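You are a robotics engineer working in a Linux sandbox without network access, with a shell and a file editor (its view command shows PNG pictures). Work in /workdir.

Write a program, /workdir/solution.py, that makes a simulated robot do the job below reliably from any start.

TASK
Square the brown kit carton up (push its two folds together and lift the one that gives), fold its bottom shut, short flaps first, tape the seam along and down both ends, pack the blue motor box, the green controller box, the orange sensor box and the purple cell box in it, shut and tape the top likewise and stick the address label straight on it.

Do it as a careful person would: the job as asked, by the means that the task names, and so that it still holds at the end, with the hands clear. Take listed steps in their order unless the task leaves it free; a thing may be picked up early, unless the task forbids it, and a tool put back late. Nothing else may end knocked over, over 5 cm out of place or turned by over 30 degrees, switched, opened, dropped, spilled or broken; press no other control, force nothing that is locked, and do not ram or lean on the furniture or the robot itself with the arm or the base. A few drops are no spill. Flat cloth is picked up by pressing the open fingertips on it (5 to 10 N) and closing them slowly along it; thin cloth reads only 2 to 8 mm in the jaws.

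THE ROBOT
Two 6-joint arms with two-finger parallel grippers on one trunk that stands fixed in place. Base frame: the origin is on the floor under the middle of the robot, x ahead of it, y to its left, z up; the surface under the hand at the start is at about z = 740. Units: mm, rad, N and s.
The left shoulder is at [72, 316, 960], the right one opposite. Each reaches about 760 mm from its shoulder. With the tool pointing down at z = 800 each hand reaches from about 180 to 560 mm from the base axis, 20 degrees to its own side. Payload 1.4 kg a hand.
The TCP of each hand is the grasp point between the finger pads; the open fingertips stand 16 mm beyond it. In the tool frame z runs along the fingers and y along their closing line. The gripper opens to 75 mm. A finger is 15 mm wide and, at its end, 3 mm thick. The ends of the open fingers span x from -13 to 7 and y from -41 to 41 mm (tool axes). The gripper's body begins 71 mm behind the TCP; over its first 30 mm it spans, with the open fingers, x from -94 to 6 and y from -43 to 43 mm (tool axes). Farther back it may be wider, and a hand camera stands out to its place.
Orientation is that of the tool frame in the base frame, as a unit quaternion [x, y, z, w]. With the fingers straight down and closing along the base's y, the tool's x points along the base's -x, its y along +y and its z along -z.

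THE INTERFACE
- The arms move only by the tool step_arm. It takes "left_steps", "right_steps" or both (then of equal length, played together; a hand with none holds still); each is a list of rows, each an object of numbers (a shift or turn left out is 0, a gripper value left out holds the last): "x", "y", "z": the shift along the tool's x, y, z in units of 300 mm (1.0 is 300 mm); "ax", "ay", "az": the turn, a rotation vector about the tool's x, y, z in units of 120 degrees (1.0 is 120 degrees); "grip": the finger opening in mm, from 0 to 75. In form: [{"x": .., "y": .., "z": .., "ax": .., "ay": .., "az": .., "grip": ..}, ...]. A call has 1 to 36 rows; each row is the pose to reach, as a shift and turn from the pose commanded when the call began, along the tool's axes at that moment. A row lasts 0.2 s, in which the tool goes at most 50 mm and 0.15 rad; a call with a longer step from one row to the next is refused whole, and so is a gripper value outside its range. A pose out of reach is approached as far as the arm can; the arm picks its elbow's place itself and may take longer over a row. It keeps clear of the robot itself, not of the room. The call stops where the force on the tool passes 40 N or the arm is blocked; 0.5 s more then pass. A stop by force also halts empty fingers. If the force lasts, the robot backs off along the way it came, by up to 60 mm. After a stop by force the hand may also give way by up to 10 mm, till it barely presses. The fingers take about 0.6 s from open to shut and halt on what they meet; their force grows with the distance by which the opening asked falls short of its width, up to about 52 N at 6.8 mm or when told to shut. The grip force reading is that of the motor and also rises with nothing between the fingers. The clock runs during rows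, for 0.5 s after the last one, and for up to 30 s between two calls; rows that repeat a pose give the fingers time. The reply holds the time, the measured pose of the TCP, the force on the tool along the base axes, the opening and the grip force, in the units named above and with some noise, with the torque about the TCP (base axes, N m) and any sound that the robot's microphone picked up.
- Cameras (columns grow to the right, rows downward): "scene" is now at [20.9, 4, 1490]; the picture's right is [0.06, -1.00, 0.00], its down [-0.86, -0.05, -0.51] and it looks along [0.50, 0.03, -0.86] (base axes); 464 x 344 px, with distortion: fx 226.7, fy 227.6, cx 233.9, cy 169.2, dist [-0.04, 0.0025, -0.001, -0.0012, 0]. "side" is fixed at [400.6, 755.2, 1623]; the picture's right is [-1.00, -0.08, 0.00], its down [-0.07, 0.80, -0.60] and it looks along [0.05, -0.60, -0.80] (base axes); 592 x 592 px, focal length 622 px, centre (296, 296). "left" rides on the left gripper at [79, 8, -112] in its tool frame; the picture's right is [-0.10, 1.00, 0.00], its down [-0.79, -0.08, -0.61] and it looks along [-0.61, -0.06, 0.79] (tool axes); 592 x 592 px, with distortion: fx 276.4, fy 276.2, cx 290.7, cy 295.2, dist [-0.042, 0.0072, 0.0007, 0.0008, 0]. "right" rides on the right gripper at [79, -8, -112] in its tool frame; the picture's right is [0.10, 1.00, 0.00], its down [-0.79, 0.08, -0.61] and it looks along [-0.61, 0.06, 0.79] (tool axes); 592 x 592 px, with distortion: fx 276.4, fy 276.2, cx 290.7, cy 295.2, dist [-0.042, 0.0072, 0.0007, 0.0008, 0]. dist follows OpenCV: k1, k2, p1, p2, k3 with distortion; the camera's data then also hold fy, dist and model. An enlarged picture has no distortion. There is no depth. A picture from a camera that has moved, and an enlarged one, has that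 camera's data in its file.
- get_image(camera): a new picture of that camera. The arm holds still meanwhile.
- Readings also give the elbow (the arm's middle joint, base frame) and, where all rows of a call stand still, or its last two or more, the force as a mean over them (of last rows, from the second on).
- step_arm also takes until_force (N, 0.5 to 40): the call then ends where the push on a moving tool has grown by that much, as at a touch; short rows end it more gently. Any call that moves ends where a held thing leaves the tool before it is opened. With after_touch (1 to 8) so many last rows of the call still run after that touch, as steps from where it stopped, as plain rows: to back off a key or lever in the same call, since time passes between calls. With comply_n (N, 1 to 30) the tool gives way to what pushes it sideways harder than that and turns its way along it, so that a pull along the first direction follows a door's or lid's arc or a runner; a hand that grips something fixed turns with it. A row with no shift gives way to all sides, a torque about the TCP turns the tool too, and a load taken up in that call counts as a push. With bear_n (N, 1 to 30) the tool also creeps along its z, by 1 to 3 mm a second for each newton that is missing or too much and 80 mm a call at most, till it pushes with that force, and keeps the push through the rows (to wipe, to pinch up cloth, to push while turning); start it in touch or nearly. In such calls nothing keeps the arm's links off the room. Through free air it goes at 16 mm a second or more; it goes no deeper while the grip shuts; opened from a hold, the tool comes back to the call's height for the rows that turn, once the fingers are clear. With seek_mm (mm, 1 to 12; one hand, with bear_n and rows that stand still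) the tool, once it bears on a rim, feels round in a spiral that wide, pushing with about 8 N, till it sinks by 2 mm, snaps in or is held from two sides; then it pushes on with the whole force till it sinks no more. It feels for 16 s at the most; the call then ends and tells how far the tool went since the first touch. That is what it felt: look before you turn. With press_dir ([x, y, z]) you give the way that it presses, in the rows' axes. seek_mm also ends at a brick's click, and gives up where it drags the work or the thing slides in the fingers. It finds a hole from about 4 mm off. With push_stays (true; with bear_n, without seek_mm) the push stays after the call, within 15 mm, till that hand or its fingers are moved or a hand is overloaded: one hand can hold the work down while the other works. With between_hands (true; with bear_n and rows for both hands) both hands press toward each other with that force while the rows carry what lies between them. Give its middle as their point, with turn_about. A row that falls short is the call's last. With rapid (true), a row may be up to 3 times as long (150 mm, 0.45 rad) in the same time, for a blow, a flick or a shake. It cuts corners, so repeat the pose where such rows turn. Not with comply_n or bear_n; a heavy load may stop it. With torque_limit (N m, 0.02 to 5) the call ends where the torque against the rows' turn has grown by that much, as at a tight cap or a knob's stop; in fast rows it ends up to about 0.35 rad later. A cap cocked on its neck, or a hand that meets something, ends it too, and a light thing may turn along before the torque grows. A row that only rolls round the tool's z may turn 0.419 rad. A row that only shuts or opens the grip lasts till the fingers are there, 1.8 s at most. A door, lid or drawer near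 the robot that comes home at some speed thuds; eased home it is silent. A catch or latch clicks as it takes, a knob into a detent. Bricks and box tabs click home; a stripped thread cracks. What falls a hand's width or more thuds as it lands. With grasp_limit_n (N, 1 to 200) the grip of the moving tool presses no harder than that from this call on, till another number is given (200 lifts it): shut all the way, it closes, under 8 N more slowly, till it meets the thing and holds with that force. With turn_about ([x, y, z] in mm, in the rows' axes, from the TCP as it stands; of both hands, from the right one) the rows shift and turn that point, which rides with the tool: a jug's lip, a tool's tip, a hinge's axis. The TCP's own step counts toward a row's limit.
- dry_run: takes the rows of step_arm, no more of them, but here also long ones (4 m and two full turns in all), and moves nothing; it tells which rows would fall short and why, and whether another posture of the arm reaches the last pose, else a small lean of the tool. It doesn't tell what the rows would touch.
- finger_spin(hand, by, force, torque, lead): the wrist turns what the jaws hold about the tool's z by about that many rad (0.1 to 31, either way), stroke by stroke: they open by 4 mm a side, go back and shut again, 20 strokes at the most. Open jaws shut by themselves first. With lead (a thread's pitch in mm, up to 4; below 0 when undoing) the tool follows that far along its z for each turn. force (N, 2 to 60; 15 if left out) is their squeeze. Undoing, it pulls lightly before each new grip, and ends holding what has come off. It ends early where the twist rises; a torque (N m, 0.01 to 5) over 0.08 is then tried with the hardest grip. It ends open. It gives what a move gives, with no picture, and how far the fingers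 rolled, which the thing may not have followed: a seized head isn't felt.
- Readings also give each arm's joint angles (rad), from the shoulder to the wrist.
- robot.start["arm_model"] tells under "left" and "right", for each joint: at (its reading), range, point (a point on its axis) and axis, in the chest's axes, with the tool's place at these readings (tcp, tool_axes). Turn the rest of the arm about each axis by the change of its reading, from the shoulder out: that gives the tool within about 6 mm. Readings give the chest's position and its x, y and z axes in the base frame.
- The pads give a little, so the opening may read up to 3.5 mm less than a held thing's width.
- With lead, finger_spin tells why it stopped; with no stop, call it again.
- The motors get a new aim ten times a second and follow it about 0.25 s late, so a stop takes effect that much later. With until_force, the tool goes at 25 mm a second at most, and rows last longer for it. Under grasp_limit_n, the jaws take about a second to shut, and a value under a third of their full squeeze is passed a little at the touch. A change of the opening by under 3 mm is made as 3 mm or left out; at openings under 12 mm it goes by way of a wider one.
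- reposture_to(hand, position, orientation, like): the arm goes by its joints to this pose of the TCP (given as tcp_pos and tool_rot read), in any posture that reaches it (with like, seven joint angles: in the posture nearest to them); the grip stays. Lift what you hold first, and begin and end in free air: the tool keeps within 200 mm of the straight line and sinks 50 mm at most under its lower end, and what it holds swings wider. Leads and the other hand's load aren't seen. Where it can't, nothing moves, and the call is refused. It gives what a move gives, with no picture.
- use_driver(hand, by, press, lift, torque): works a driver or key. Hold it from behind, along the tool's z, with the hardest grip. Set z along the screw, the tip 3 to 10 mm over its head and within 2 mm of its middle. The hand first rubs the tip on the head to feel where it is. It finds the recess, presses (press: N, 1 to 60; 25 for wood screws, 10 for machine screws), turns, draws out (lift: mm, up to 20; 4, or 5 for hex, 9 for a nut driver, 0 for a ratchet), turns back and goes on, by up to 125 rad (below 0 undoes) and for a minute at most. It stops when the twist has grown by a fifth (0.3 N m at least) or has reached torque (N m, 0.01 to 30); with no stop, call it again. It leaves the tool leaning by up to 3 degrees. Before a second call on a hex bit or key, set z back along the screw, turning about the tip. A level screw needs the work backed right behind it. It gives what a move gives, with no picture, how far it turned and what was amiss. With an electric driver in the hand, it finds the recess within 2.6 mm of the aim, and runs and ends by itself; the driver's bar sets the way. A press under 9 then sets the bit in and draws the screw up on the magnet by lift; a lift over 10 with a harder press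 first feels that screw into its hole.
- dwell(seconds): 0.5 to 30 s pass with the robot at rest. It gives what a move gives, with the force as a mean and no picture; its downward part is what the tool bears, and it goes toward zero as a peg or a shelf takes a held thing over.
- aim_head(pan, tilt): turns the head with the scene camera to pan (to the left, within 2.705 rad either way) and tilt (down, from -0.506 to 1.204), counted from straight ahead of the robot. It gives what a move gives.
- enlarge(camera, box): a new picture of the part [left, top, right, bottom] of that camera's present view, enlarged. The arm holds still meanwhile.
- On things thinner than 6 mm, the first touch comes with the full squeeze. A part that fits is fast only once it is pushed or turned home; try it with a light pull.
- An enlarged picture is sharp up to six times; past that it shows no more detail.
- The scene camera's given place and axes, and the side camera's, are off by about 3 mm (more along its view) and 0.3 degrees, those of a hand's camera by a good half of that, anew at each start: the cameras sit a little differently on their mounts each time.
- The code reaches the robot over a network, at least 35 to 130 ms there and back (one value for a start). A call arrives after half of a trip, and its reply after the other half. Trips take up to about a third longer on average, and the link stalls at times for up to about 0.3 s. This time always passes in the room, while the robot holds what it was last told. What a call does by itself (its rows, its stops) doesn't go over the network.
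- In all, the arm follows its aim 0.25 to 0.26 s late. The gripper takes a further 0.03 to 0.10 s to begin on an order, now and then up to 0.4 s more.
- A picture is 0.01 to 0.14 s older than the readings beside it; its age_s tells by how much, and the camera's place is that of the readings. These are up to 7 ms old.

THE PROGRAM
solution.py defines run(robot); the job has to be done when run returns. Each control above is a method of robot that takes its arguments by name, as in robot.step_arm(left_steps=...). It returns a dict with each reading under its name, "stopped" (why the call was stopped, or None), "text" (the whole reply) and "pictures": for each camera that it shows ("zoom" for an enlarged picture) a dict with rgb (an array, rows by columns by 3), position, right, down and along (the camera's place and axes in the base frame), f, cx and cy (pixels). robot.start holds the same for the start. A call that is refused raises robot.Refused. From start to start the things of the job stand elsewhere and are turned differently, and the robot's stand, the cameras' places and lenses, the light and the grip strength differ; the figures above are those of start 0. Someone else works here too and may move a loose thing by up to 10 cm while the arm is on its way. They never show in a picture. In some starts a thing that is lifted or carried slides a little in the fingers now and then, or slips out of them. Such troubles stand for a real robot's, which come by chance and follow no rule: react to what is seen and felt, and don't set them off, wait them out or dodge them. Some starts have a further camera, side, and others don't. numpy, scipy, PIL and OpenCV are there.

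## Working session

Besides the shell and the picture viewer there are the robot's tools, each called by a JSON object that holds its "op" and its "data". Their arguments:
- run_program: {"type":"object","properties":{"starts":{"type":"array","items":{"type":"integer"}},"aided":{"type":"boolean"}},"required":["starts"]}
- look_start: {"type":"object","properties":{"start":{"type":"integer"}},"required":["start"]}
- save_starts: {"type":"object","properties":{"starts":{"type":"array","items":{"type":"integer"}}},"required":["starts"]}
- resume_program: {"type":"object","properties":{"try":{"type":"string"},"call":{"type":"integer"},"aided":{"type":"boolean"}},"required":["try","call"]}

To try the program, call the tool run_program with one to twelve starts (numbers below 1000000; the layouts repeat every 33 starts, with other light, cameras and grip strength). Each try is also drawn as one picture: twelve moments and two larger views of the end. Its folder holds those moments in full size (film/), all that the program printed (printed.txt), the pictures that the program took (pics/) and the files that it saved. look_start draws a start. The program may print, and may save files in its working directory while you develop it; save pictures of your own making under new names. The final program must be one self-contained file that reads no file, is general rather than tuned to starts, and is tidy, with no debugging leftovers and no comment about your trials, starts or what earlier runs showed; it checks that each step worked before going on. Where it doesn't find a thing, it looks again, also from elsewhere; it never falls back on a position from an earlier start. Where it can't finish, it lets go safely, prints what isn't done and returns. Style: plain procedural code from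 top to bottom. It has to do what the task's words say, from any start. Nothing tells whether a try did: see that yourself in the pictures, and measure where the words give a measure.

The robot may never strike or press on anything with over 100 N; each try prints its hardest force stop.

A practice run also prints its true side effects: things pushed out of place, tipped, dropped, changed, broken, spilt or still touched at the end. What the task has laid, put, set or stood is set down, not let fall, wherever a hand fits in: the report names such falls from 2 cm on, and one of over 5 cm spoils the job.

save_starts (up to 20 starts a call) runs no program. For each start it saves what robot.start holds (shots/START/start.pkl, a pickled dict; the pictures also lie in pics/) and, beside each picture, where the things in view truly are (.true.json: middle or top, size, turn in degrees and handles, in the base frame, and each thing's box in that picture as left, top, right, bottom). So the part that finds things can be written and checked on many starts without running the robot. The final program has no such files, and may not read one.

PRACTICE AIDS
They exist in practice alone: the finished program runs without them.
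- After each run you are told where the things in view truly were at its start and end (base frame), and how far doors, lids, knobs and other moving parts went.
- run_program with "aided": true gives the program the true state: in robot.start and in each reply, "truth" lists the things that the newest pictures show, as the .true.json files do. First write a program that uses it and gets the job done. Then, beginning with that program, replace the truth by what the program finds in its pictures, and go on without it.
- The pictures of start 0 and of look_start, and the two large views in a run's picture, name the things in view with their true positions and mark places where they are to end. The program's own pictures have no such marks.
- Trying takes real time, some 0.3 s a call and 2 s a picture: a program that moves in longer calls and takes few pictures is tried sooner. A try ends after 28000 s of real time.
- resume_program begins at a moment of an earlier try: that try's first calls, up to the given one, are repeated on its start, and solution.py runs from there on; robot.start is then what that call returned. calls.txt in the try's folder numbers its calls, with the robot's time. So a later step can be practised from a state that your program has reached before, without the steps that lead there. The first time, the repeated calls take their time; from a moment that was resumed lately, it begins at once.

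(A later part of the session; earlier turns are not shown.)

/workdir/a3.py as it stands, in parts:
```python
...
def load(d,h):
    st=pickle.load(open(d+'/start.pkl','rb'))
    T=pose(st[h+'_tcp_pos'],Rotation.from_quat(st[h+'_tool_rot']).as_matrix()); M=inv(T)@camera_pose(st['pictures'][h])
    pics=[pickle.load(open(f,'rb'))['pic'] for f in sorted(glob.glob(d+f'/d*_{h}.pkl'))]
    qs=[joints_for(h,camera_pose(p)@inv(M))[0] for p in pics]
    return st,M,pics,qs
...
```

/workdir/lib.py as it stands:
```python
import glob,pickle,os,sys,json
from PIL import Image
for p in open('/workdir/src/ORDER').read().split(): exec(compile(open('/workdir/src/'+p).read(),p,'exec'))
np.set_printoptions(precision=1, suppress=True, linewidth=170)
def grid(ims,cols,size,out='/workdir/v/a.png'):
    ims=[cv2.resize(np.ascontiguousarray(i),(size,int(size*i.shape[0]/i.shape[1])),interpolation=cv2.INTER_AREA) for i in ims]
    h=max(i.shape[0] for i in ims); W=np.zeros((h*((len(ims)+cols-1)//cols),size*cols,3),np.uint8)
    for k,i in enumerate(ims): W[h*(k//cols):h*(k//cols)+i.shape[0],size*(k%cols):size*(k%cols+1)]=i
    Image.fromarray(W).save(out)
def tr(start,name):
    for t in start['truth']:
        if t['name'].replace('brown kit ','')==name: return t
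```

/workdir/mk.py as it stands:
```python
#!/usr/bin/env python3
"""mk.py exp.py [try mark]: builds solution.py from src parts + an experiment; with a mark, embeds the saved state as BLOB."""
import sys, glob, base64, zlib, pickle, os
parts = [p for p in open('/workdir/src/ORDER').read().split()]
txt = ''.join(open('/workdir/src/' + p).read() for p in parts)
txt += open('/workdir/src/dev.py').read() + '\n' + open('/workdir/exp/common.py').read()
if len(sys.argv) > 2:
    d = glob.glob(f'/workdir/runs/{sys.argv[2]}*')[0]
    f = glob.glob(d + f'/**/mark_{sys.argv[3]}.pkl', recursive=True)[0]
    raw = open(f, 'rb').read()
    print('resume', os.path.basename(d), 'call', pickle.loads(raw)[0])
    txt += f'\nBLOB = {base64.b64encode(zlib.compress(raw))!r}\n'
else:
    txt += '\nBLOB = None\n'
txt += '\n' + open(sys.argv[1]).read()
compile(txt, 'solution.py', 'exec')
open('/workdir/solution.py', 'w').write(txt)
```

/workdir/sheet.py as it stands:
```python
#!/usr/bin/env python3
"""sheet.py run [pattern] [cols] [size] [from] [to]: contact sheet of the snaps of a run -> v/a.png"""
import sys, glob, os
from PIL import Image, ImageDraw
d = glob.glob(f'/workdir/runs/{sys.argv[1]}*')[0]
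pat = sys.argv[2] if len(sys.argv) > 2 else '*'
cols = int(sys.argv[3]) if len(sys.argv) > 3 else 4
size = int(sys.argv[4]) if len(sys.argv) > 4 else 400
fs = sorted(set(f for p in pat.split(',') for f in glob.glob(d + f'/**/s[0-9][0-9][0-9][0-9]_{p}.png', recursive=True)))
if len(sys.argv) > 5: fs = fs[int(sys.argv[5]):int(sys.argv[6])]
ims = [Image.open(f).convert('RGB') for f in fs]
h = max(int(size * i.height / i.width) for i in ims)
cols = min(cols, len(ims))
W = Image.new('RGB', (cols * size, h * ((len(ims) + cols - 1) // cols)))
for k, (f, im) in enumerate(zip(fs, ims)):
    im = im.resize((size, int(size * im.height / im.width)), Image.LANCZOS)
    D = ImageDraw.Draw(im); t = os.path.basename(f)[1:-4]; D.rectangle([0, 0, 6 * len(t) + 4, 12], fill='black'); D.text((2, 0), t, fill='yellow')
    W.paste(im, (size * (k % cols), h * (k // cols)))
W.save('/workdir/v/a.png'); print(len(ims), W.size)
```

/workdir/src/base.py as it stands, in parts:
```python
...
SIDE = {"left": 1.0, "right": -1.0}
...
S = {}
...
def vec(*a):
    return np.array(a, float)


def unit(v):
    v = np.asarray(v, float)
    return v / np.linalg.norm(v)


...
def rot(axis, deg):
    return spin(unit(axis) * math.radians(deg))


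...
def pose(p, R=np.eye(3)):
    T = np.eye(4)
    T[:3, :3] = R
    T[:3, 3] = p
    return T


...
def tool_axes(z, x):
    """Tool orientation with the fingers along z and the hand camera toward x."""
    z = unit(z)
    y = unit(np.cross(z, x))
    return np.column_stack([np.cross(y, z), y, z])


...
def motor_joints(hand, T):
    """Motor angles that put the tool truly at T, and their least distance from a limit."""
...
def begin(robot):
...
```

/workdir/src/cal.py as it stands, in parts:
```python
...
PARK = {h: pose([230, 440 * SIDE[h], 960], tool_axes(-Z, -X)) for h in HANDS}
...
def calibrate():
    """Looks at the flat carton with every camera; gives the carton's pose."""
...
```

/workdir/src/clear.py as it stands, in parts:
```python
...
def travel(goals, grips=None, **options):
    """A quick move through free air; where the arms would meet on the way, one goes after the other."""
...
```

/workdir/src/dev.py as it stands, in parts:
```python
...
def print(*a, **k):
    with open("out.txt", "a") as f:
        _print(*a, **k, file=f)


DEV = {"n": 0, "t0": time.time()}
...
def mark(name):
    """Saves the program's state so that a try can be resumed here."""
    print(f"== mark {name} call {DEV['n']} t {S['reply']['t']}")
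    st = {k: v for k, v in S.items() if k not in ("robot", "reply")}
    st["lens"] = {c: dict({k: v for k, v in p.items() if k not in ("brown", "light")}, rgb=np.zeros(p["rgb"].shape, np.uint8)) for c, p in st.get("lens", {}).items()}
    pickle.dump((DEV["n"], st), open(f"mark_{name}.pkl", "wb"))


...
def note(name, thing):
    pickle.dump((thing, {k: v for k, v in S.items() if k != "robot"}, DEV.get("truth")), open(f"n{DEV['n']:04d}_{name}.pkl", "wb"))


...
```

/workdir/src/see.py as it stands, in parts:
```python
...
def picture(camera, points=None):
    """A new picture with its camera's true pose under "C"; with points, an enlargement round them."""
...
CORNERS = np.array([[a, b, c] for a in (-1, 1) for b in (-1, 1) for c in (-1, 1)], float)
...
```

{"op": "resume_program", "data": {"try": "071_start45", "call": 179, "aided": true}}

```text
start 45: the program ran to its end; ended at 285 s after 32 calls; force stops 0; side effects: camp gun is still touched; picture: runs/072_start45/film.png
truly, at the start (base frame, mm): brown kit carton middle [479.0, 34.0, 742.0], turned -90.0 degrees; blue motor box middle [431.0, 501.0, 762.0], turned -42.0 degrees; brown kit carton inside top [435.0, 34.0, 818.0], turned -90.0 degrees; green controller box middle [499.0, 429.0, 759.0], turned -49.0 degrees; orange sensor box middle [354.0, 425.0, 760.0], turned -51.0 degrees; purple cell box middle [424.0, 353.0, 759.0], turned -40.0 degrees; address label middle [529.0, -450.0, 815.0], turned -90.0 degrees; red tape gun middle [476.0, -295.0, 769.0], turned 0.0 degrees; label feeder middle [555.0, -450.0, 777.0], turned -90.0 degrees; brown kit carton right bottom flap middle [394.0, -151.0, 744.0], turned to -0.0 degrees (shut 90.0, open 0.0); order board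 middle [425.0, 425.0, 744.0], turned -45.0 degrees; brown kit carton back bottom flap middle [390.0, -116.0, 751.0], turned to 0.0 degrees (shut 90.0, open 0.0); brown kit carton right wall middle [479.0, -151.0, 744.0], turned to 2.0 degrees (shut 90.0, open 0.0); brown kit carton back wall middle [479.0, -116.0, 751.0], turned to 178.0 degrees (shut 90.0, open 0.0); brown kit carton back top flap middle [568.0, -116.0, 751.0], turned to 0.0 degrees (shut 90.0, open 0.0)
truly, at the end (base frame, mm): brown kit carton middle [394.0, -60.0, 866.0], turned -19.0 degrees; blue motor box middle [431.0, 501.0, 762.0], turned -42.0 degrees; brown kit carton inside top [418.0, 13.0, 911.0], turned -19.0 degrees; green controller box middle [499.0, 429.0, 759.0], turned -49.0 degrees; orange sensor box middle [354.0, 425.0, 760.0], turned -51.0 degrees; purple cell box middle [424.0, 353.0, 759.0], turned -40.0 degrees; address label middle [529.0, -450.0, 815.0], turned -90.0 degrees; red tape gun middle [320.0, -185.0, 1115.0], turned -15.0 degrees; order board middle [425.0, 425.0, 744.0], turned -45.0 degrees; brown kit carton front bottom flap middle [406.0, -24.0, 917.0], turned to 90.7 degrees (shut 90.0, open 0.0); brown kit carton left bottom flap middle [350.0, 34.0, 904.0], turned to 104.3 degrees (shut 90.0, open 0.0); brown kit carton back bottom flap middle [436.0, 47.0, 917.0], turned to 90.6 degrees (shut 90.0, open 0.0); brown kit carton right bottom flap middle [492.0, -10.0, 907.0], turned to 99.2 degrees (shut 90.0, open 0.0); brown kit carton left wall middle [315.0, 48.0, 866.0], turned to 87.5 degrees (shut 90.0, open 0.0); brown kit carton right wall middle [527.0, -24.0, 866.0], turned to 87.5 degrees (shut 90.0, open 0.0); brown kit carton front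 top flap middle [394.0, -59.0, 778.0], turned to 0.8 degrees (shut 90.0, open 0.0)
truly, parts that move: brown kit carton right bottom flap turns from 90 (shut) to 0 (open) degrees: -0 at the start, -0 to 99.2 on the way, 99.2 at the end; brown kit carton back bottom flap turns from 90 (shut) to 0 (open) degrees: 0 at the start, 0 to 90.6 on the way, 90.6 at the end; brown kit carton right wall turns from 90 (shut) to 0 (open) degrees: 2 at the start, 2 to 87.5 on the way, 87.5 at the end; brown kit carton back wall turns from 90 (shut) to 0 (open) degrees: 178 at the start, 92.5 to 178 on the way, 92.5 at the end; brown kit carton back top flap turns from 90 (shut) to 0 (open) degrees: 0 at the start, 0 to 1.8 on the way, 1.5 at the end; brown kit carton left bottom flap turns from 90 (shut) to 0 (open) degrees: 106.1 at the start, 104.3 to 106.8 on the way, 104.3 at the end; brown kit carton front bottom flap turns from 90 (shut) to 0 (open) degrees: 90.7 at the start, 90.7 to 90.8 on the way, 90.7 at the end; brown kit carton left wall turns from 90 (shut) to 0 (open) degrees: 87.5 at the start, 87.5 to 87.5 on the way, 87.5 at the end
```

```bash
cd /workdir; cat runs/072*/out.txt | cut -c1-230; ./sheet.py 072 '*' 4 400
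```

```text
[182] [-139.5  -62.     3.     0.     0. ] at [-138.6    1.3  -62.6] lean 2 roll 0 trim [0. 0. 0.] F [-5.7 -1.6 -3.7] L [62.7 26.  -0.1] [-3.3  0.  23.4] apart 173 []
[183] [-125.5  -62.     3.     6.     0. ] at [-120.5    0.1  -61.7] lean 2 roll -0 trim [ 0.  -0.2 -0. ] F [-10.6  -1.4  -2.3] L [63.2 24.5 -1.4] [-0.1 -0.8 22.8] apart 158 []
[184] [-125.5  -18.     3.     6.     0.8] at [-119.6    2.   -24.8] lean 1 roll 1 trim [ 0.  -0.2 -0. ] F [-4.   1.5 -6.2] L [63.2 24.5 -1.4] [ 1.2  0.5 23.9] apart 162 ['heard: rip']
[185] [-99.5  20.   10.    0.8   0. ] at [-85.3  -1.4  19.7] lean 8 roll -0 trim [0.  0.  0.7] F [-1.   0.3 -4.3] L [63.6 26.3 -0.4] [-2.5  1.2 23.3] apart 114 ['heard: rip']
[186] [-99.5  20.   10.    0.8   0. ] at [-94.7   0.2  18.8] lean 9 roll -0 trim [-0.6  0.2  0.5] F [ 0.7  0.8 -4.7] L [63.6 26.3 -0.4] [-2.2  0.5 23.4] apart 121 []
[187] [-99.5  12.   10.    0.8  -8. ] at [-91.1   3.6  11.1] lean 8 roll 0 trim [-0.8  0.3  0. ] F [4.  2.  0.4] L [63.7 26.2 -0.5] [-2.4  0.9 23.6] apart 119 ['heard: rip']
[188] [-30.   12.   10.    0.8  -8. ] at [-41.3   0.2  10.9] lean 11 roll -0 trim [-1.1 -0.   0. ] F [0.4 1.1 1.6] L [63.8 26.2 -0.5] [-2.6  0.1 24.6] apart 64 ['heard: rip']
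[189] [-30.   12.   10.    0.8  -8. ] at [-40.4   0.9  10.8] lean 11 roll 0 trim [-0.6 -0.2  0. ] F [-1.5 -0.4  3.5] L [63.8 26.1 -0.6] [-3.3  0.3 23.4] apart 64 []
[190] [-30.   12.   10.    0.8  -8. ] at [-28.9  -2.   11.1] lean 10 roll -0 trim [-0.1 -0.5  0. ] F [-2.2  0.1  4.1] L [63.8 26.1 -0.6] [-3.1  0.3 24.1] apart 55 []
[191]  carton ([394.0, -60.0, 866.0], -19.0, 90) bbf=90.5 bw=92.5 fbf=90.8 lbf=106.8 ltf=1.2 lw=87.5 rbf=99.2 rw=87.5
== mark mid call 191 t 251.6
[193] [-30.   12.   10.    0.8  -8. ] at [-27.7  -1.4  11.1] lean 9 roll -0 trim [-0.2 -0.3  0. ] F [-1.3 -1.   4.2] L [  5.9 -39.7  -2.9] [ 0.2  0.2 25.6] apart 21 []
[194]  carton ([394.0, -60.0, 866.0], -19.0, 90) bbf=90.5 btf=1.7 bw=92.5 fbf=90.8 lbf=106.8 lw=87.5 rbf=99.2 rw=87.5
[195] [93.5 12.  30.   0.8 -7. ] at [96.6 -3.9 11.2] lean 29 roll -1 trim [-0.2 -0.3  0. ] F [-1.3 -1.5  4.5] L [  5.9 -40.1  -2.9] [-0.6  0.5 24.5] apart 34 ['heard: rip, rip, rip']
[196]  carton ([394.0, -60.0, 866.0], -19.0, 90) bbf=90.6 btf=1.7 bw=92.5 fbf=90.8 lbf=106.7 ltf=1.2 lw=87.5 rbf=99.2 rw=87.5
== mark end call 196 t 262.6
[197] [139.5 -22.   47.    0.   -0.5] at [137.3   1.8 -21.5] lean 47 roll 0 trim [-0.4 -0.   0. ] F [-0.7 -0.9 -2. ] L [  6.1 -39.5  -2.4] [-1.6  0.1 23.6] apart 89 []
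[198]  carton ([394.0, -60.0, 866.0], -19.0, 90) bbf=90.6 btf=1.7 bw=92.5 fbf=90.7 lbf=106.0 ltf=1.2 lw=87.5 rbf=99.2 rw=87.5
[199] [125.5 -22.   47.   -6.    0. ] at [128.5  -4.5 -17.5] lean 47 roll -1 trim [ 0.  -0.3 -0.2] F [ 5.9  0.2 -5.1] L [  7.5 -38.   -1.9] [-3.9  0.2 24.8] apart 78 ['heard: rip']
[200]  carton ([394.0, -60.0, 866.0], -19.0, 90) bbf=90.6 btf=1.5 bw=92.5 fbf=90.7 lbf=105.7 ltf=1.2 lw=87.5 rbf=99.2 rw=87.5
[201] [125.5 -60.   47.   -6.   -0.8] at [128.8  -5.2 -55.8] lean 47 roll -1 trim [ 0.  -0.3 -0.2] F [ 5.2 -1.8 -5. ] L [  7.5 -38.1  -2. ] [-2.5  0.2 23.5] apart 79 ['heard: rip']
[202]  carton ([394.0, -60.0, 866.0], -19.0, 90) bbf=90.6 btf=1.5 bw=92.5 fbf=90.7 lbf=105.3 ltf=1.2 lw=87.5 rbf=99.2 rw=87.5
== mark down call 202 t 270.6
[203] [133.5 -60.   25.   -4.   -0.8] at [136.9 -11.3 -51.6] lean 25 roll -2 trim [ 0.   0.  -0.3] F [ 6.7  2.1 -4.4] L [  7.8 -38.2  -2.3] [-1.8  0.4 22.9] apart 54 ['heard: snap']
[204]  carton ([394.0, -60.0, 866.0], -19.0, 90) bbf=90.6 btf=1.5 bw=92.5 fbf=90.7 lbf=105.0 ltf=1.2 lw=87.5 rbf=99.2 rw=87.5
[205] [170.5  40.   20.    0.    0. ] at [169.9  -2.5  40.7] lean 20 roll -1 trim [0. 0. 0.] F [ 0.9  4.5 -8.6] L [  8.2 -38.6  -2.7] [ 0.3 -0.8 23.5] apart 75 []
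[206]  carton ([394.0, -60.0, 866.0], -19.0, 90) bbf=90.6 btf=1.5 bw=92.5 fbf=90.7 lbf=104.6 ltf=1.2 lw=87.5 rbf=99.2 rw=87.5
== mark taped call 206 t 275.4
[211]  carton ([394.0, -60.0, 866.0], -19.0, 90) bbf=90.6 bw=92.5 fbf=90.7 lbf=104.3 lw=87.5 rbf=99.2 rw=87.5
10 (1600, 1200)
```

View /workdir/v/a.png

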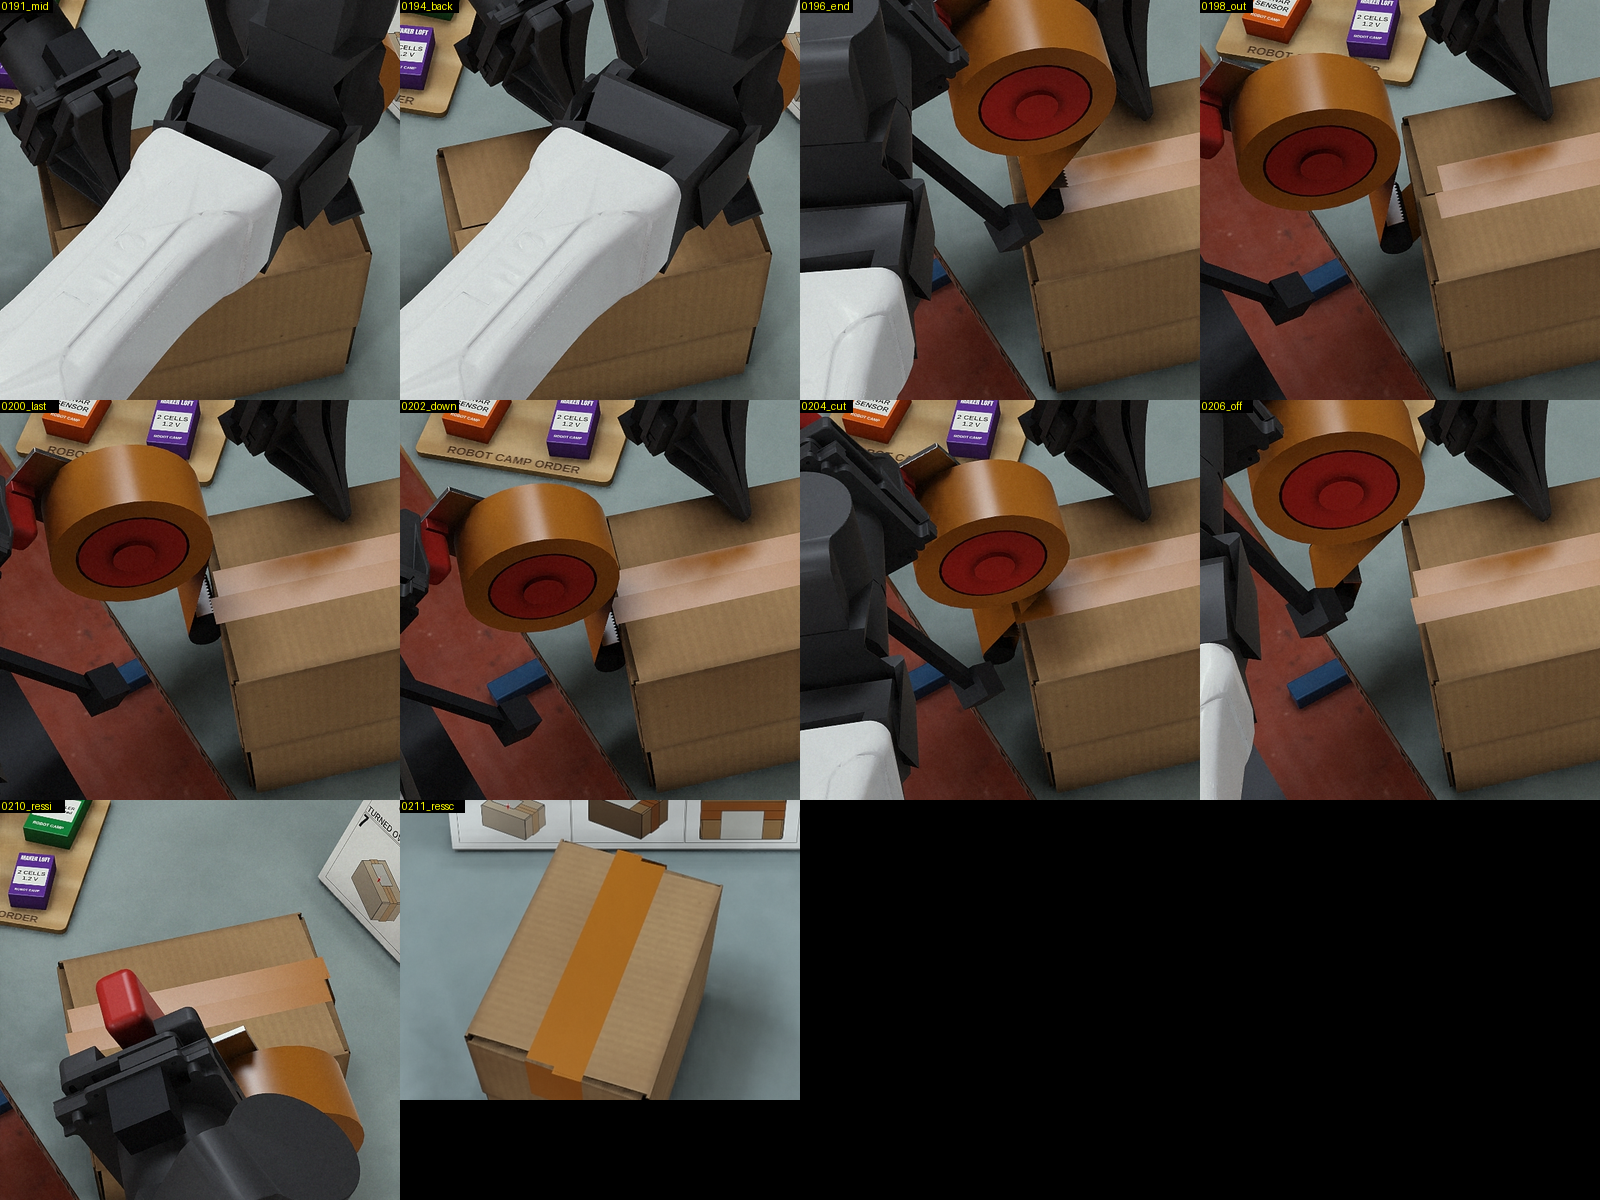

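```bash
cd /workdir && cat > b3.py <<'E'
from lib import *
A=pickle.load(open('v/all.pkl','rb')); print(type(A),len(A))
s=pickle.load(open('shots/0/start.pkl','rb')) if os.path.exists('shots/0/start.pkl') else None
a=A[0]
print(type(a)); 
for t in (a.values() if isinstance(a,dict) else a): print(t)
E
python3 b3.py | cut -c1-260; ls shots | wc -l; ls v | head -30
```

```text
<class 'dict'> 33
<class 'dict'>
{'name': 'brown kit carton', 'centre': [423.0, 109.0, 742.0], 'size': [220.0, 101.0, 4.0], 'yaw': -75.0, 'tilt': 0, 'foot_top_z': [740.0, 743.0], 'box': [27, 279, 138, 324]}
{'name': 'blue motor box', 'centre': [461.0, 458.0, 762.0], 'size': [50.0, 75.0, 28.0], 'yaw': -86.0, 'tilt': 0, 'foot_top_z': [748.0, 776.0], 'box': [241, 311, 278, 354]}
{'name': 'brown kit carton inside', 'top': [380.0, 98.0, 818.0], 'size': [208.0, 138.0], 'yaw': -75.0}
{'name': 'green controller box', 'centre': [460.0, 358.0, 759.0], 'size': [54.0, 85.0, 22.0], 'yaw': -93.0, 'tilt': 0, 'foot_top_z': [748.0, 770.0]}
{'name': 'orange sensor box', 'centre': [353.0, 456.0, 760.0], 'size': [45.0, 60.0, 24.0], 'yaw': -95.0, 'tilt': 0, 'foot_top_z': [748.0, 772.0], 'box': [233, 263, 266, 304]}
{'name': 'purple cell box', 'centre': [353.0, 356.0, 759.0], 'size': [40.0, 62.0, 22.0], 'yaw': -84.0, 'tilt': 0, 'foot_top_z': [748.0, 770.0], 'box': [165, 264, 201, 305]}
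{'name': 'address label', 'centre': [563.0, -391.0, 815.0], 'size': [76.0, 114.0, 0.0], 'yaw': -100.0, 'tilt': 0, 'foot_top_z': [814.0, 816.0]}
{'name': 'brown kit carton back bottom flap', 'centre': [375.0, -59.0, 751.0], 'handles': [[355.0, -101.0, 751.0]], 'moves': 'turns', 'axis': [0.25, -0.97, 0.0], 'pivot': [412.0, -49.0, 751.0], 'now': 0.0, 'shut_open': [90.0, 0.0], 'box': [-15, 270, 27, 319]}
{'name': 'brown kit carton front bottom flap', 'centre': [337.0, 86.0, 742.0], 'handles': [[299.0, 113.0, 742.0]], 'moves': 'turns', 'axis': [-0.25, 0.97, 0.0], 'pivot': [374.0, 96.0, 742.0], 'now': 0.0, 'shut_open': [90.0, 0.0], 'box': [-15, 241, 97, 304]}
{'name': 'brown kit carton left bottom flap', 'centre': [332.0, 121.0, 748.0], 'handles': [[309.0, 91.0, 749.0]], 'moves': 'turns', 'axis': [0.25, -0.97, 0.03], 'pivot': [369.0, 131.0, 748.0], 'now': 0.0, 'shut_open': [90.0, 0.0], 'box': [-9, 244, 97, 306]}
{'name': 'brown kit carton back wall', 'centre': [461.0, -36.0, 751.0], 'moves': 'turns', 'axis': [-0.97, -0.25, 0.0], 'pivot': [489.0, -143.0, 749.0], 'now': 178.0, 'shut_open': [90.0, 0.0], 'box': [-15, 304, 73, 364]}
{'name': 'brown kit carton left wall', 'centre': [414.0, 143.0, 748.0], 'moves': 'turns', 'axis': [-0.97, -0.25, 0.0], 'pivot': [433.0, 70.0, 749.0], 'now': 2.0, 'shut_open': [90.0, 0.0], 'box': [30, 282, 135, 342]}
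{'name': 'brown kit carton back top flap', 'centre': [547.0, -14.0, 751.0], 'handles': [[576.0, -6.0, 751.0]], 'moves': 'turns', 'axis': [-0.25, 0.97, 0.0], 'pivot': [510.0, -23.0, 751.0], 'now': 0.0, 'shut_open': [90.0, 0.0], 'box': [-5, 342, 99, 384]}
{'name': 'brown kit carton front top flap', 'centre': [509.0, 131.0, 742.0], 'handles': [[538.0, 139.0, 742.0]], 'moves': 'turns', 'axis': [0.25, -0.97, 0.0], 'pivot': [472.0, 122.0, 742.0], 'now': 0.0, 'shut_open': [90.0, 0.0], 'box': [72, 323, 148, 364]}
{'name': 'order board', 'centre': [404.0, 407.0, 744.0], 'size': [200.0, 210.0, 8.0], 'yaw': -89.0, 'tilt': 0, 'foot_top_z': [740.0, 748.0], 'box': [149, 244, 290, 346]}
{'name': 'brown kit carton left top flap', 'centre': [496.0, 164.0, 748.0], 'handles': [[525.0, 172.0, 748.0]], 'moves': 'turns', 'axis': [-0.25, 0.97, -0.03], 'pivot': [459.0, 155.0, 748.0], 'now': 0.0, 'shut_open': [90.0, 0.0], 'box': [72, 323, 147, 365]}
33
a.png
all.pkl
b.png
base_old.py
m0.png
m1.png
m2.png
res.pkl
```

```bash
cd /workdir && cat > b3.py <<'E'
from lib import *
A=pickle.load(open('v/all.pkl','rb'))
for k in range(33):
    a=A[k]; g=lambda n: next((t for t in a.values() if t['name']==n),None)
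    f=lambda t: '%4d %4d %4d'%(t['centre'][0],t['centre'][1],t['yaw']) if t else '     -        '
    print('%2d'%k,' | '.join(f(g(n)) for n in ('order board','blue motor box','green controller box','orange sensor box','purple cell box','red tape gun','label feeder','address label')), {tuple(g(n)['size']) for n in ('blue motor box',) if g(n)})
print({(t['name'],tuple(t['size'])) for a in A.values() for t in a.values() if 'size' in t})
E
python3 b3.py | cut -c1-900
cat > exp/v1.py <<'E'
def run(robot):
    begin(robot); S['flaps']={}
    T=calibrate(); S['T']=T; mark('cal')
    travel(PARK)
    pics={'all':picture('scene')}; tru=[DEV['truth']]
    pics['left']=picture('scene',vec(450,400,760)+CORNERS*(200,250,20)); tru.append(DEV['truth'])
    pics['right']=picture('scene',vec(470,-420,780)+CORNERS*(220,260,30)); tru.append(DEV['truth'])
    TT={t['name']:t for l in tru for t in l}
    b=vec(*TT['order board']['centre']); g=vec(*TT['red tape gun']['centre']); l=vec(*TT['address label']['centre'])
    pics['board']=picture('scene',b+CORNERS*(120,120,20))
    pics['gun']=picture('scene',g+CORNERS*(170,90,30))
    pics['label']=picture('scene',l+CORNERS*(90,70,10))
    def above(h,p,z):
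        for lean in range(0,60,10):
            d=unit((p-vec(60,300*SIDE[h],0))*(1,1,0)); R=rot(np.cross(Z,d),-lean)@tool_axes(-Z,-d); T=pose(p*(1,1,0)+vec(0,0,z)-R[:,2]*100,R)
            if motor_joints(h,T)[1]>0.1: return T
    travel({'left':above('left',b,790),'right':above('right',g-50*X,800)},hold=2)
    pics['hboard']=picture('left'); tru.append(DEV['truth']); pics['hgun']=picture('right'); tru.append(DEV['truth'])
    travel({'right':above('right',l-60*X,830)},hold=2)
    pics['hlabel']=picture('right'); tru.append(DEV['truth'])
    note('things',(pics,{t['name']:t for l in tru for t in l}))
E
./mk.py exp/v1.py
```

```text
 0  404  407  -89 |  461  458  -86 |  460  358  -93 |  353  456  -95 |  353  356  -84 |      -         |      -         |  563 -391 -100 {(50.0, 75.0, 28.0)}
 1  434  344  158 |  459  272  161 |  367  312  154 |  499  372  152 |  407  411  163 |  480 -248   -2 |      -         |  529 -417  -76 {(50.0, 75.0, 28.0)}
 2      -         |  603  323  -88 |  599  223  -95 |  495  324  -97 |  492  224  -86 |  475 -296   -1 |      -         |  497 -458  -84 {(50.0, 75.0, 28.0)}
 3  382  446 -175 |  437  393 -172 |  337  387 -179 |  428  500  179 |  328  494 -170 |  405 -287   -5 |  435 -454  -71 |  411 -463  -71 {(50.0, 75.0, 28.0)}
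 4      -         |  574  316 -153 |  482  278 -160 |  530  415 -162 |  438  376 -151 |      -         |      -         |  581 -391  -87 {(50.0, 75.0, 28.0)}
 5  307  283   79 |  240  245   82 |  263  343   75 |  346  224   73 |  368  322   84 |      -         |      -         |  440 -536  -88 {(50.0, 75.0, 28.0)}
 6      -         |  519  365  -94 |  503  267 -101 |  412  379 -103 |  397  280  -92 |  417 -239   -3 |      -         |  492 -395 -111 {(50.0, 75.0, 28.0)}
 7  438  421 -172 |  495  370 -169 |  396  360 -176 |  481  477 -178 |  382  466 -167 |  458 -295   -2 |  506 -461  -71 |  482 -470  -71 {(50.0, 75.0, 28.0)}
 8  437  372 -154 |  507  341 -151 |  416  300 -158 |  460  438 -160 |  369  397 -149 |      -         |      -         |  513 -403  -87 {(50.0, 75.0, 28.0)}
 9      -         |  439  160  100 |  429  260   93 |  546  174   91 |  535  273  102 |      -         |      -         |  476 -513  -82 {(50.0, 75.0, 28.0)}
10  307  324   90 |  249  274   93 |  252  374   86 |  357  274   84 |  359  374   95 |      -         |      -         |  460 -459  -88 {(50.0, 75.0, 28.0)}
11  470  394   54 |  394  388   57 |  455  467   50 |  481  324   48 |  541  404   59 |      -         |      -         |  618 -387  -93 {(50.0, 75.0, 28.0)}
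12  425  425  -45 |  431  501  -42 |  499  429  -49 |  354  425  -51 |  424  353  -40 |  476 -295    0 |  555 -450  -90 |  529 -450  -90 {(50.0, 75.0, 28.0)}
13  364  321 -112 |  437  346 -109 |  396  254 -116 |  336  386 -118 |  297  294 -107 |  376 -345    0 |  455 -500  -90 |  429 -500  -90 {(50.0, 75.0, 28.0)}
14      -         |  510  293 -178 |  410  298  175 |  511  401  173 |  412  405 -176 |      -         |      -         |  514 -506  -95 {(50.0, 75.0, 28.0)}
15      -         |  473  348  -76 |  489  250  -83 |  367  328  -85 |  384  229  -74 |      -         |      -         |  502 -494  -88 {(50.0, 75.0, 28.0)}
16  466  377   30 |  393  402   33 |  482  449   26 |  447  308   24 |  535  356   35 |      -         |      -         |  589 -398 -107 {(50.0, 75.0, 28.0)}
17  405  355 -142 |  480  340 -139 |  400  281 -146 |  413  425 -148 |  334  365 -137 |      -         |      -         |  443 -389 -102 {(50.0, 75.0, 28.0)}
18  500  276   31 |  427  300   34 |  515  349   27 |  483  208   25 |  570  257   36 |      -         |      -         |  522 -543 -102 {(50.0, 75.0, 28.0)}
19      -         |  447  220  120 |  404  311  113 |  543  269  111 |  500  359  122 |  516 -289   -3 |      -         |  598 -442 -109 {(50.0, 75.0, 28.0)}
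20  343  273    6 |  287  326    9 |  387  333    2 |  298  218    0 |  398  226   11 |      -         |      -         |  466 -490  -93 {(50.0, 75.0, 28.0)}
21  336  340 -174 |  391  288 -171 |  292  280 -178 |  380  395 -180 |  280  387 -169 |  437 -341   -1 |  454 -494  -88 |  428 -495  -88 {(50.0, 75.0, 28.0)}
22      -         |  462  490  -17 |  555  453  -24 |  425  389  -26 |  519  353  -15 |      -         |      -         |  581 -411  -81 {(50.0, 75.0, 28.0)}
23      -         |  378  352  -16 |  471  316  -23 |  342  250  -25 |  436  215  -14 |      -         |      -         |  515 -541  -90 {(50.0, 75.0, 28.0)}
24  480  396   20 |  413  434   23 |  508  465   16 |  450  332   14 |  544  364   25 |  533 -240   -3 |      -         |  581 -399 -102 {(50.0, 75.0, 28.0)}
25  399  387  -24 |  376  460  -21 |  467  417  -28 |  333  361  -30 |  424  319  -19 |  431 -292   -2 |  527 -441  -94 |  501 -439  -94 {(50.0, 75.0, 28.0)}
26  388  447 -143 |  463  430 -140 |  381  373 -147 |  398  517 -149 |  317  459 -138 |      -         |      -         |  443 -456  -96 {(50.0, 75.0, 28.0)}
27  314  341   82 |  249  300   85 |  266  398   78 |  356  284   76 |  372  383   87 |      -         |      -         |  358 -395 -103 {(50.0, 75.0, 28.0)}
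28  430  323  -27 |  411  397  -24 |  499  349  -31 |  363  301  -33 |  451  254  -22 |  482 -410    2 |  557 -558  -94 |  531 -556  -94 {(50.0, 75.0, 28.0)}
29  448  433   86 |  387  388   89 |  397  487   82 |  494  380   80 |  504  479   91 |  553 -290    5 |  565 -456  -76 |  540 -463  -76 {(50.0, 75.0, 28.0)}
30  364  361  -69 |  401  428  -66 |  433  334  -73 |  300  390  -75 |  333  296  -64 |      -         |      -         |  479 -450  -90 {(50.0, 75.0, 28.0)}
31      -         |  546  269  179 |  446  279  172 |  553  376  170 |  454  385 -179 |  476 -245    0 |      -         |  529 -400  -90 {(50.0, 75.0, 28.0)}
32  324  388   82 |  259  347   85 |  277  445   78 |  366  331   76 |  383  430   87 |  362 -226   -7 |      -         |  364 -448  -97 {(50.0, 75.0, 28.0)}
{('orange sensor box', (45.0, 60.0, 24.0)), ('red tape gun', (307.0, 125.0, 58.0)), ('brown kit carton', (220.0, 101.0, 4.0)), ('brown kit carton inside', (208.0, 138.0)), ('green controller box', (54.0, 85.0, 22.0)), ('blue motor box', (50.0, 75.0, 28.0)), ('address label', (76.0, 114.0, 0.0)), ('order board', (200.0, 210.0, 8.0)), ('purple cell box', (40.0, 62.0, 22.0)), ('label feeder', (120.0, 118.0, 75.0))}
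```

{"op": "run_program", "data": {"starts": [101,102,104,108,109,110,117,121,125,126,127,131], "aided": true}}

```text
start 101: the program ran to its end; ended at 41 s after 33 calls; force stops 0; side effects: none; picture: runs/073_start101/film.png
truly, at the start (base frame, mm): brown kit carton middle [495.0, 36.0, 742.0], turned -98.0 degrees; blue motor box middle [603.0, 323.0, 762.0], turned -88.0 degrees; brown kit carton inside top [450.0, 42.0, 818.0], turned -98.0 degrees; green controller box middle [599.0, 223.0, 759.0], turned -95.0 degrees; orange sensor box middle [495.0, 324.0, 760.0], turned -97.0 degrees; purple cell box middle [492.0, 224.0, 759.0], turned -86.0 degrees; address label middle [497.0, -458.0, 815.0], turned -84.0 degrees; brown kit carton back bottom flap middle [385.0, -100.0, 751.0], turned to 0.0 degrees (shut 90.0, open 0.0); brown kit carton right bottom flap middle [384.0, -136.0, 744.0], turned to -0.0 degrees (shut 90.0, open 0.0); brown kit carton front bottom flap middle [407.0, 48.0, 742.0], turned to 0.0 degrees (shut 90.0, open 0.0); brown kit carton left bottom flap middle [415.0, 82.0, 748.0], turned to 0.0 degrees (shut 90.0, open 0.0); brown kit carton back wall middle [473.0, -113.0, 751.0], turned to 178.0 degrees (shut 90.0, open 0.0); brown kit carton right wall middle [468.0, -148.0, 744.0], turned to 2.0 degrees (shut 90.0, open 0.0); brown kit carton left wall middle [499.0, 70.0, 748.0], turned to 2.0 degrees (shut 90.0, open 0.0); brown kit carton back top flap middle [561.0, -125.0, 751.0], turned to 0.0 degrees (shut 90.0, open 0.0); red tape gun middle [475.0, -296.0, 769.0], turned -1.0 degrees
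truly, at the end (base frame, mm): brown kit carton middle [495.0, 36.0, 742.0], turned -98.0 degrees; blue motor box middle [603.0, 323.0, 762.0], turned -88.0 degrees; brown kit carton inside top [450.0, 42.0, 818.0], turned -98.0 degrees; green controller box middle [599.0, 223.0, 759.0], turned -95.0 degrees; orange sensor box middle [495.0, 324.0, 760.0], turned -97.0 degrees; purple cell box middle [492.0, 224.0, 759.0], turned -86.0 degrees; address label middle [497.0, -458.0, 815.0], turned -84.0 degrees; order board middle [545.0, 273.0, 744.0], turned -91.0 degrees; label feeder middle [523.0, -456.0, 777.0], turned -84.0 degrees; red tape gun middle [475.0, -296.0, 769.0], turned -1.0 degrees; brown kit carton left wall middle [499.0, 70.0, 748.0], turned to 2.0 degrees (shut 90.0, open 0.0); brown kit carton left bottom flap middle [415.0, 82.0, 748.0], turned to 0.0 degrees (shut 90.0, open 0.0); brown kit carton left top flap middle [584.0, 58.0, 748.0], turned to 0.0 degrees (shut 90.0, open 0.0); brown kit carton front bottom flap middle [407.0, 48.0, 742.0], turned to 0.0 degrees (shut 90.0, open 0.0); brown kit carton front top flap middle [582.0, 23.0, 742.0], turned to 0.0 degrees (shut 90.0, open 0.0); teal t-shirt middle [754.0, 484.0, 757.0], its own corners (two of the hem, then the upper outer ends) [[636.0, 430.0, 745.0], [638.0, 432.0, 742.0], [740.0, 506.0, 759.0], [742.0, 505.0, 764.0]], the middle of its top edge [631.0, 561.0, 753.0], 21% lying open
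truly, parts that move: brown kit carton back bottom flap turns from 90 (shut) to 0 (open) degrees: 0 at the start, 0 to 0 on the way, 0 at the end; brown kit carton right bottom flap turns from 90 (shut) to 0 (open) degrees: -0 at the start, -0 to -0 on the way, -0 at the end; brown kit carton front bottom flap turns from 90 (shut) to 0 (open) degrees: 0 at the start, 0 to 0 on the way, 0 at the end; brown kit carton left bottom flap turns from 90 (shut) to 0 (open) degrees: 0 at the start, 0 to 0 on the way, 0 at the end; brown kit carton back wall turns from 90 (shut) to 0 (open) degrees: 178 at the start, 178 to 178 on the way, 178 at the end; brown kit carton right wall turns from 90 (shut) to 0 (open) degrees: 2 at the start, 2 to 2 on the way, 2 at the end; brown kit carton left wall turns from 90 (shut) to 0 (open) degrees: 2 at the start, 2 to 2 on the way, 2 at the end; brown kit carton back top flap turns from 90 (shut) to 0 (open) degrees: 0 at the start, 0 to 0 on the way, 0 at the end

start 102: the program ran to its end; ended at 35 s after 34 calls; force stops 0; side effects: none; picture: runs/073_start102/film.png
truly, at the start (base frame, mm): brown kit carton middle [384.0, 60.0, 742.0], turned -76.0 degrees; blue motor box middle [437.0, 393.0, 762.0], turned -172.0 degrees; brown kit carton inside top [341.0, 49.0, 818.0], turned -76.0 degrees; green controller box middle [337.0, 387.0, 759.0], turned -179.0 degrees; orange sensor box middle [428.0, 500.0, 760.0], turned 179.0 degrees; purple cell box middle [328.0, 494.0, 759.0], turned -170.0 degrees; address label middle [411.0, -463.0, 815.0], turned -71.0 degrees; label feeder middle [435.0, -454.0, 777.0], turned -71.0 degrees; red tape gun middle [405.0, -287.0, 769.0], turned -5.0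 degrees; order board middle [382.0, 446.0, 744.0], turned -175.0 degrees; brown kit carton right bottom flap middle [347.0, -141.0, 744.0], turned to -0.0 degrees (shut 90.0, open 0.0); brown kit carton back bottom flap middle [335.0, -107.0, 751.0], turned to 0.0 degrees (shut 90.0, open 0.0); brown kit carton right wall middle [430.0, -120.0, 744.0], turned to 2.0 degrees (shut 90.0, open 0.0); brown kit carton back wall middle [421.0, -86.0, 751.0], turned to 178.0 degrees (shut 90.0, open 0.0); brown kit carton back top flap middle [507.0, -64.0, 751.0], turned to 0.0 degrees (shut 90.0, open 0.0)
truly, at the end (base frame, mm): blue motor box middle [437.0, 393.0, 762.0], turned -172.0 degrees; brown kit carton inside top [341.0, 49.0, 818.0], turned -76.0 degrees; green controller box middle [337.0, 387.0, 759.0], turned -179.0 degrees; orange sensor box middle [428.0, 500.0, 760.0], turned 179.0 degrees; purple cell box middle [328.0, 494.0, 759.0], turned -170.0 degrees; address label middle [411.0, -463.0, 815.0], turned -71.0 degrees; order board middle [382.0, 446.0, 744.0], turned -175.0 degrees; label feeder middle [435.0, -454.0, 777.0], turned -71.0 degrees; red tape gun middle [405.0, -287.0, 769.0], turned -5.0 degrees; teal t-shirt middle [704.0, 484.0, 757.0], its own corners (two of the hem, then the upper outer ends) [[586.0, 430.0, 745.0], [588.0, 432.0, 742.0], [690.0, 506.0, 759.0], [692.0, 505.0, 764.0]], the middle of its top edge [581.0, 561.0, 753.0], 21% lying open; brown kit carton right bottom flap middle [347.0, -141.0, 744.0], turned to -0.0 degrees (shut 90.0, open 0.0); brown kit carton left top flap middle [458.0, 115.0, 748.0], turned to 0.0 degrees (shut 90.0, open 0.0); brown kit carton left wall middle [376.0, 94.0, 748.0], turned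 to 2.0 degrees (shut 90.0, open 0.0); brown kit carton back bottom flap middle [335.0, -107.0, 751.0], turned to 0.0 degrees (shut 90.0, open 0.0); brown kit carton right wall middle [430.0, -120.0, 744.0], turned to 2.0 degrees (shut 90.0, open 0.0); brown kit carton front top flap middle [470.0, 82.0, 742.0], turned to 0.0 degrees (shut 90.0, open 0.0)
truly, parts that move: brown kit carton right bottom flap turns from 90 (shut) to 0 (open) degrees: -0 at the start, -0 to -0 on the way, -0 at the end; brown kit carton back bottom flap turns from 90 (shut) to 0 (open) degrees: 0 at the start, 0 to 0 on the way, 0 at the end; brown kit carton right wall turns from 90 (shut) to 0 (open) degrees: 2 at the start, 2 to 2 on the way, 2 at the end; brown kit carton back wall turns from 90 (shut) to 0 (open) degrees: 178 at the start, 178 to 178 on the way, 178 at the end; brown kit carton back top flap turns from 90 (shut) to 0 (open) degrees: 0 at the start, 0 to 0 on the way, 0 at the end; brown kit carton left bottom flap turns from 90 (shut) to 0 (open) degrees: 0 at the start, 0 to 0 on the way, 0 at the end; brown kit carton left wall turns from 90 (shut) to 0 (open) degrees: 2 at the start, 2 to 2 on the way, 2 at the end; brown kit carton left top flap turns from 90 (shut) to 0 (open) degrees: 0 at the start, 0 to 0 on the way, 0 at the end

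start 104: the program ran to its end; ended at 39 s after 34 calls; force stops 0; side effects: none; picture: runs/073_start104/film.png
truly, at the start (base frame, mm): brown kit carton middle [395.0, -30.0, 742.0], turned -92.0 degrees; blue motor box middle [240.0, 245.0, 762.0], turned 82.0 degrees; brown kit carton inside top [351.0, -29.0, 818.0], turned -92.0 degrees; green controller box middle [263.0, 343.0, 759.0], turned 75.0 degrees; orange sensor box middle [346.0, 224.0, 760.0], turned 73.0 degrees; purple cell box middle [368.0, 322.0, 759.0], turned 84.0 degrees; address label middle [440.0, -536.0, 815.0], turned -88.0 degrees; order board middle [307.0, 283.0, 744.0], turned 79.0 degrees; brown kit carton front bottom flap middle [306.0, -28.0, 742.0], turned to 0.0 degrees (shut 90.0, open 0.0); brown kit carton back bottom flap middle [302.0, -178.0, 751.0], turned to 0.0 degrees (shut 90.0, open 0.0); brown kit carton left bottom flap middle [311.0, 7.0, 748.0], turned to 0.0 degrees (shut 90.0, open 0.0); brown kit carton back wall middle [391.0, -180.0, 751.0], turned to 178.0 degrees (shut 90.0, open 0.0); brown kit carton left wall middle [396.0, 5.0, 748.0], turned to 2.0 degrees (shut 90.0, open 0.0); brown kit carton right bottom flap middle [305.0, -213.0, 744.0], turned to -0.0 degrees (shut 90.0, open 0.0); brown kit carton right wall middle [390.0, -216.0, 744.0], turned to 2.0 degrees (shut 90.0, open 0.0); brown kit carton front top flap middle [484.0, -33.0, 742.0], turned to 0.0 degrees (shut 90.0, open 0.0)
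truly, at the end (base frame, mm): brown kit carton middle [395.0, -30.0, 742.0], turned -92.0 degrees; blue motor box middle [240.0, 245.0, 762.0], turned 82.0 degrees; brown kit carton inside top [351.0, -29.0, 818.0], turned -92.0 degrees; green controller box middle [263.0, 343.0, 759.0], turned 75.0 degrees; orange sensor box middle [346.0, 224.0, 760.0], turned 73.0 degrees; purple cell box middle [368.0, 322.0, 759.0], turned 84.0 degrees; address label middle [440.0, -536.0, 815.0], turned -88.0 degrees; order board middle [307.0, 283.0, 744.0], turned 79.0 degrees; label feeder middle [466.0, -535.0, 777.0], turned -88.0 degrees; red tape gun middle [372.0, -389.0, 769.0], turned -2.0 degrees; brown kit carton left bottom flap middle [311.0, 7.0, 748.0], turned to 0.0 degrees (shut 90.0, open 0.0); brown kit carton left wall middle [396.0, 5.0, 748.0], turned to 2.0 degrees (shut 90.0, open 0.0); brown kit carton front bottom flap middle [306.0, -28.0, 742.0], turned to 0.0 degrees (shut 90.0, open 0.0); brown kit carton left top flap middle [481.0, 2.0, 748.0], turned to 0.0 degrees (shut 90.0, open 0.0); brown kit carton right wall middle [390.0, -216.0, 744.0], turned to 2.0 degrees (shut 90.0, open 0.0); brown kit carton right top flap middle [474.0, -218.0, 744.0], turned to -0.0 degrees (shut 90.0, open 0.0)
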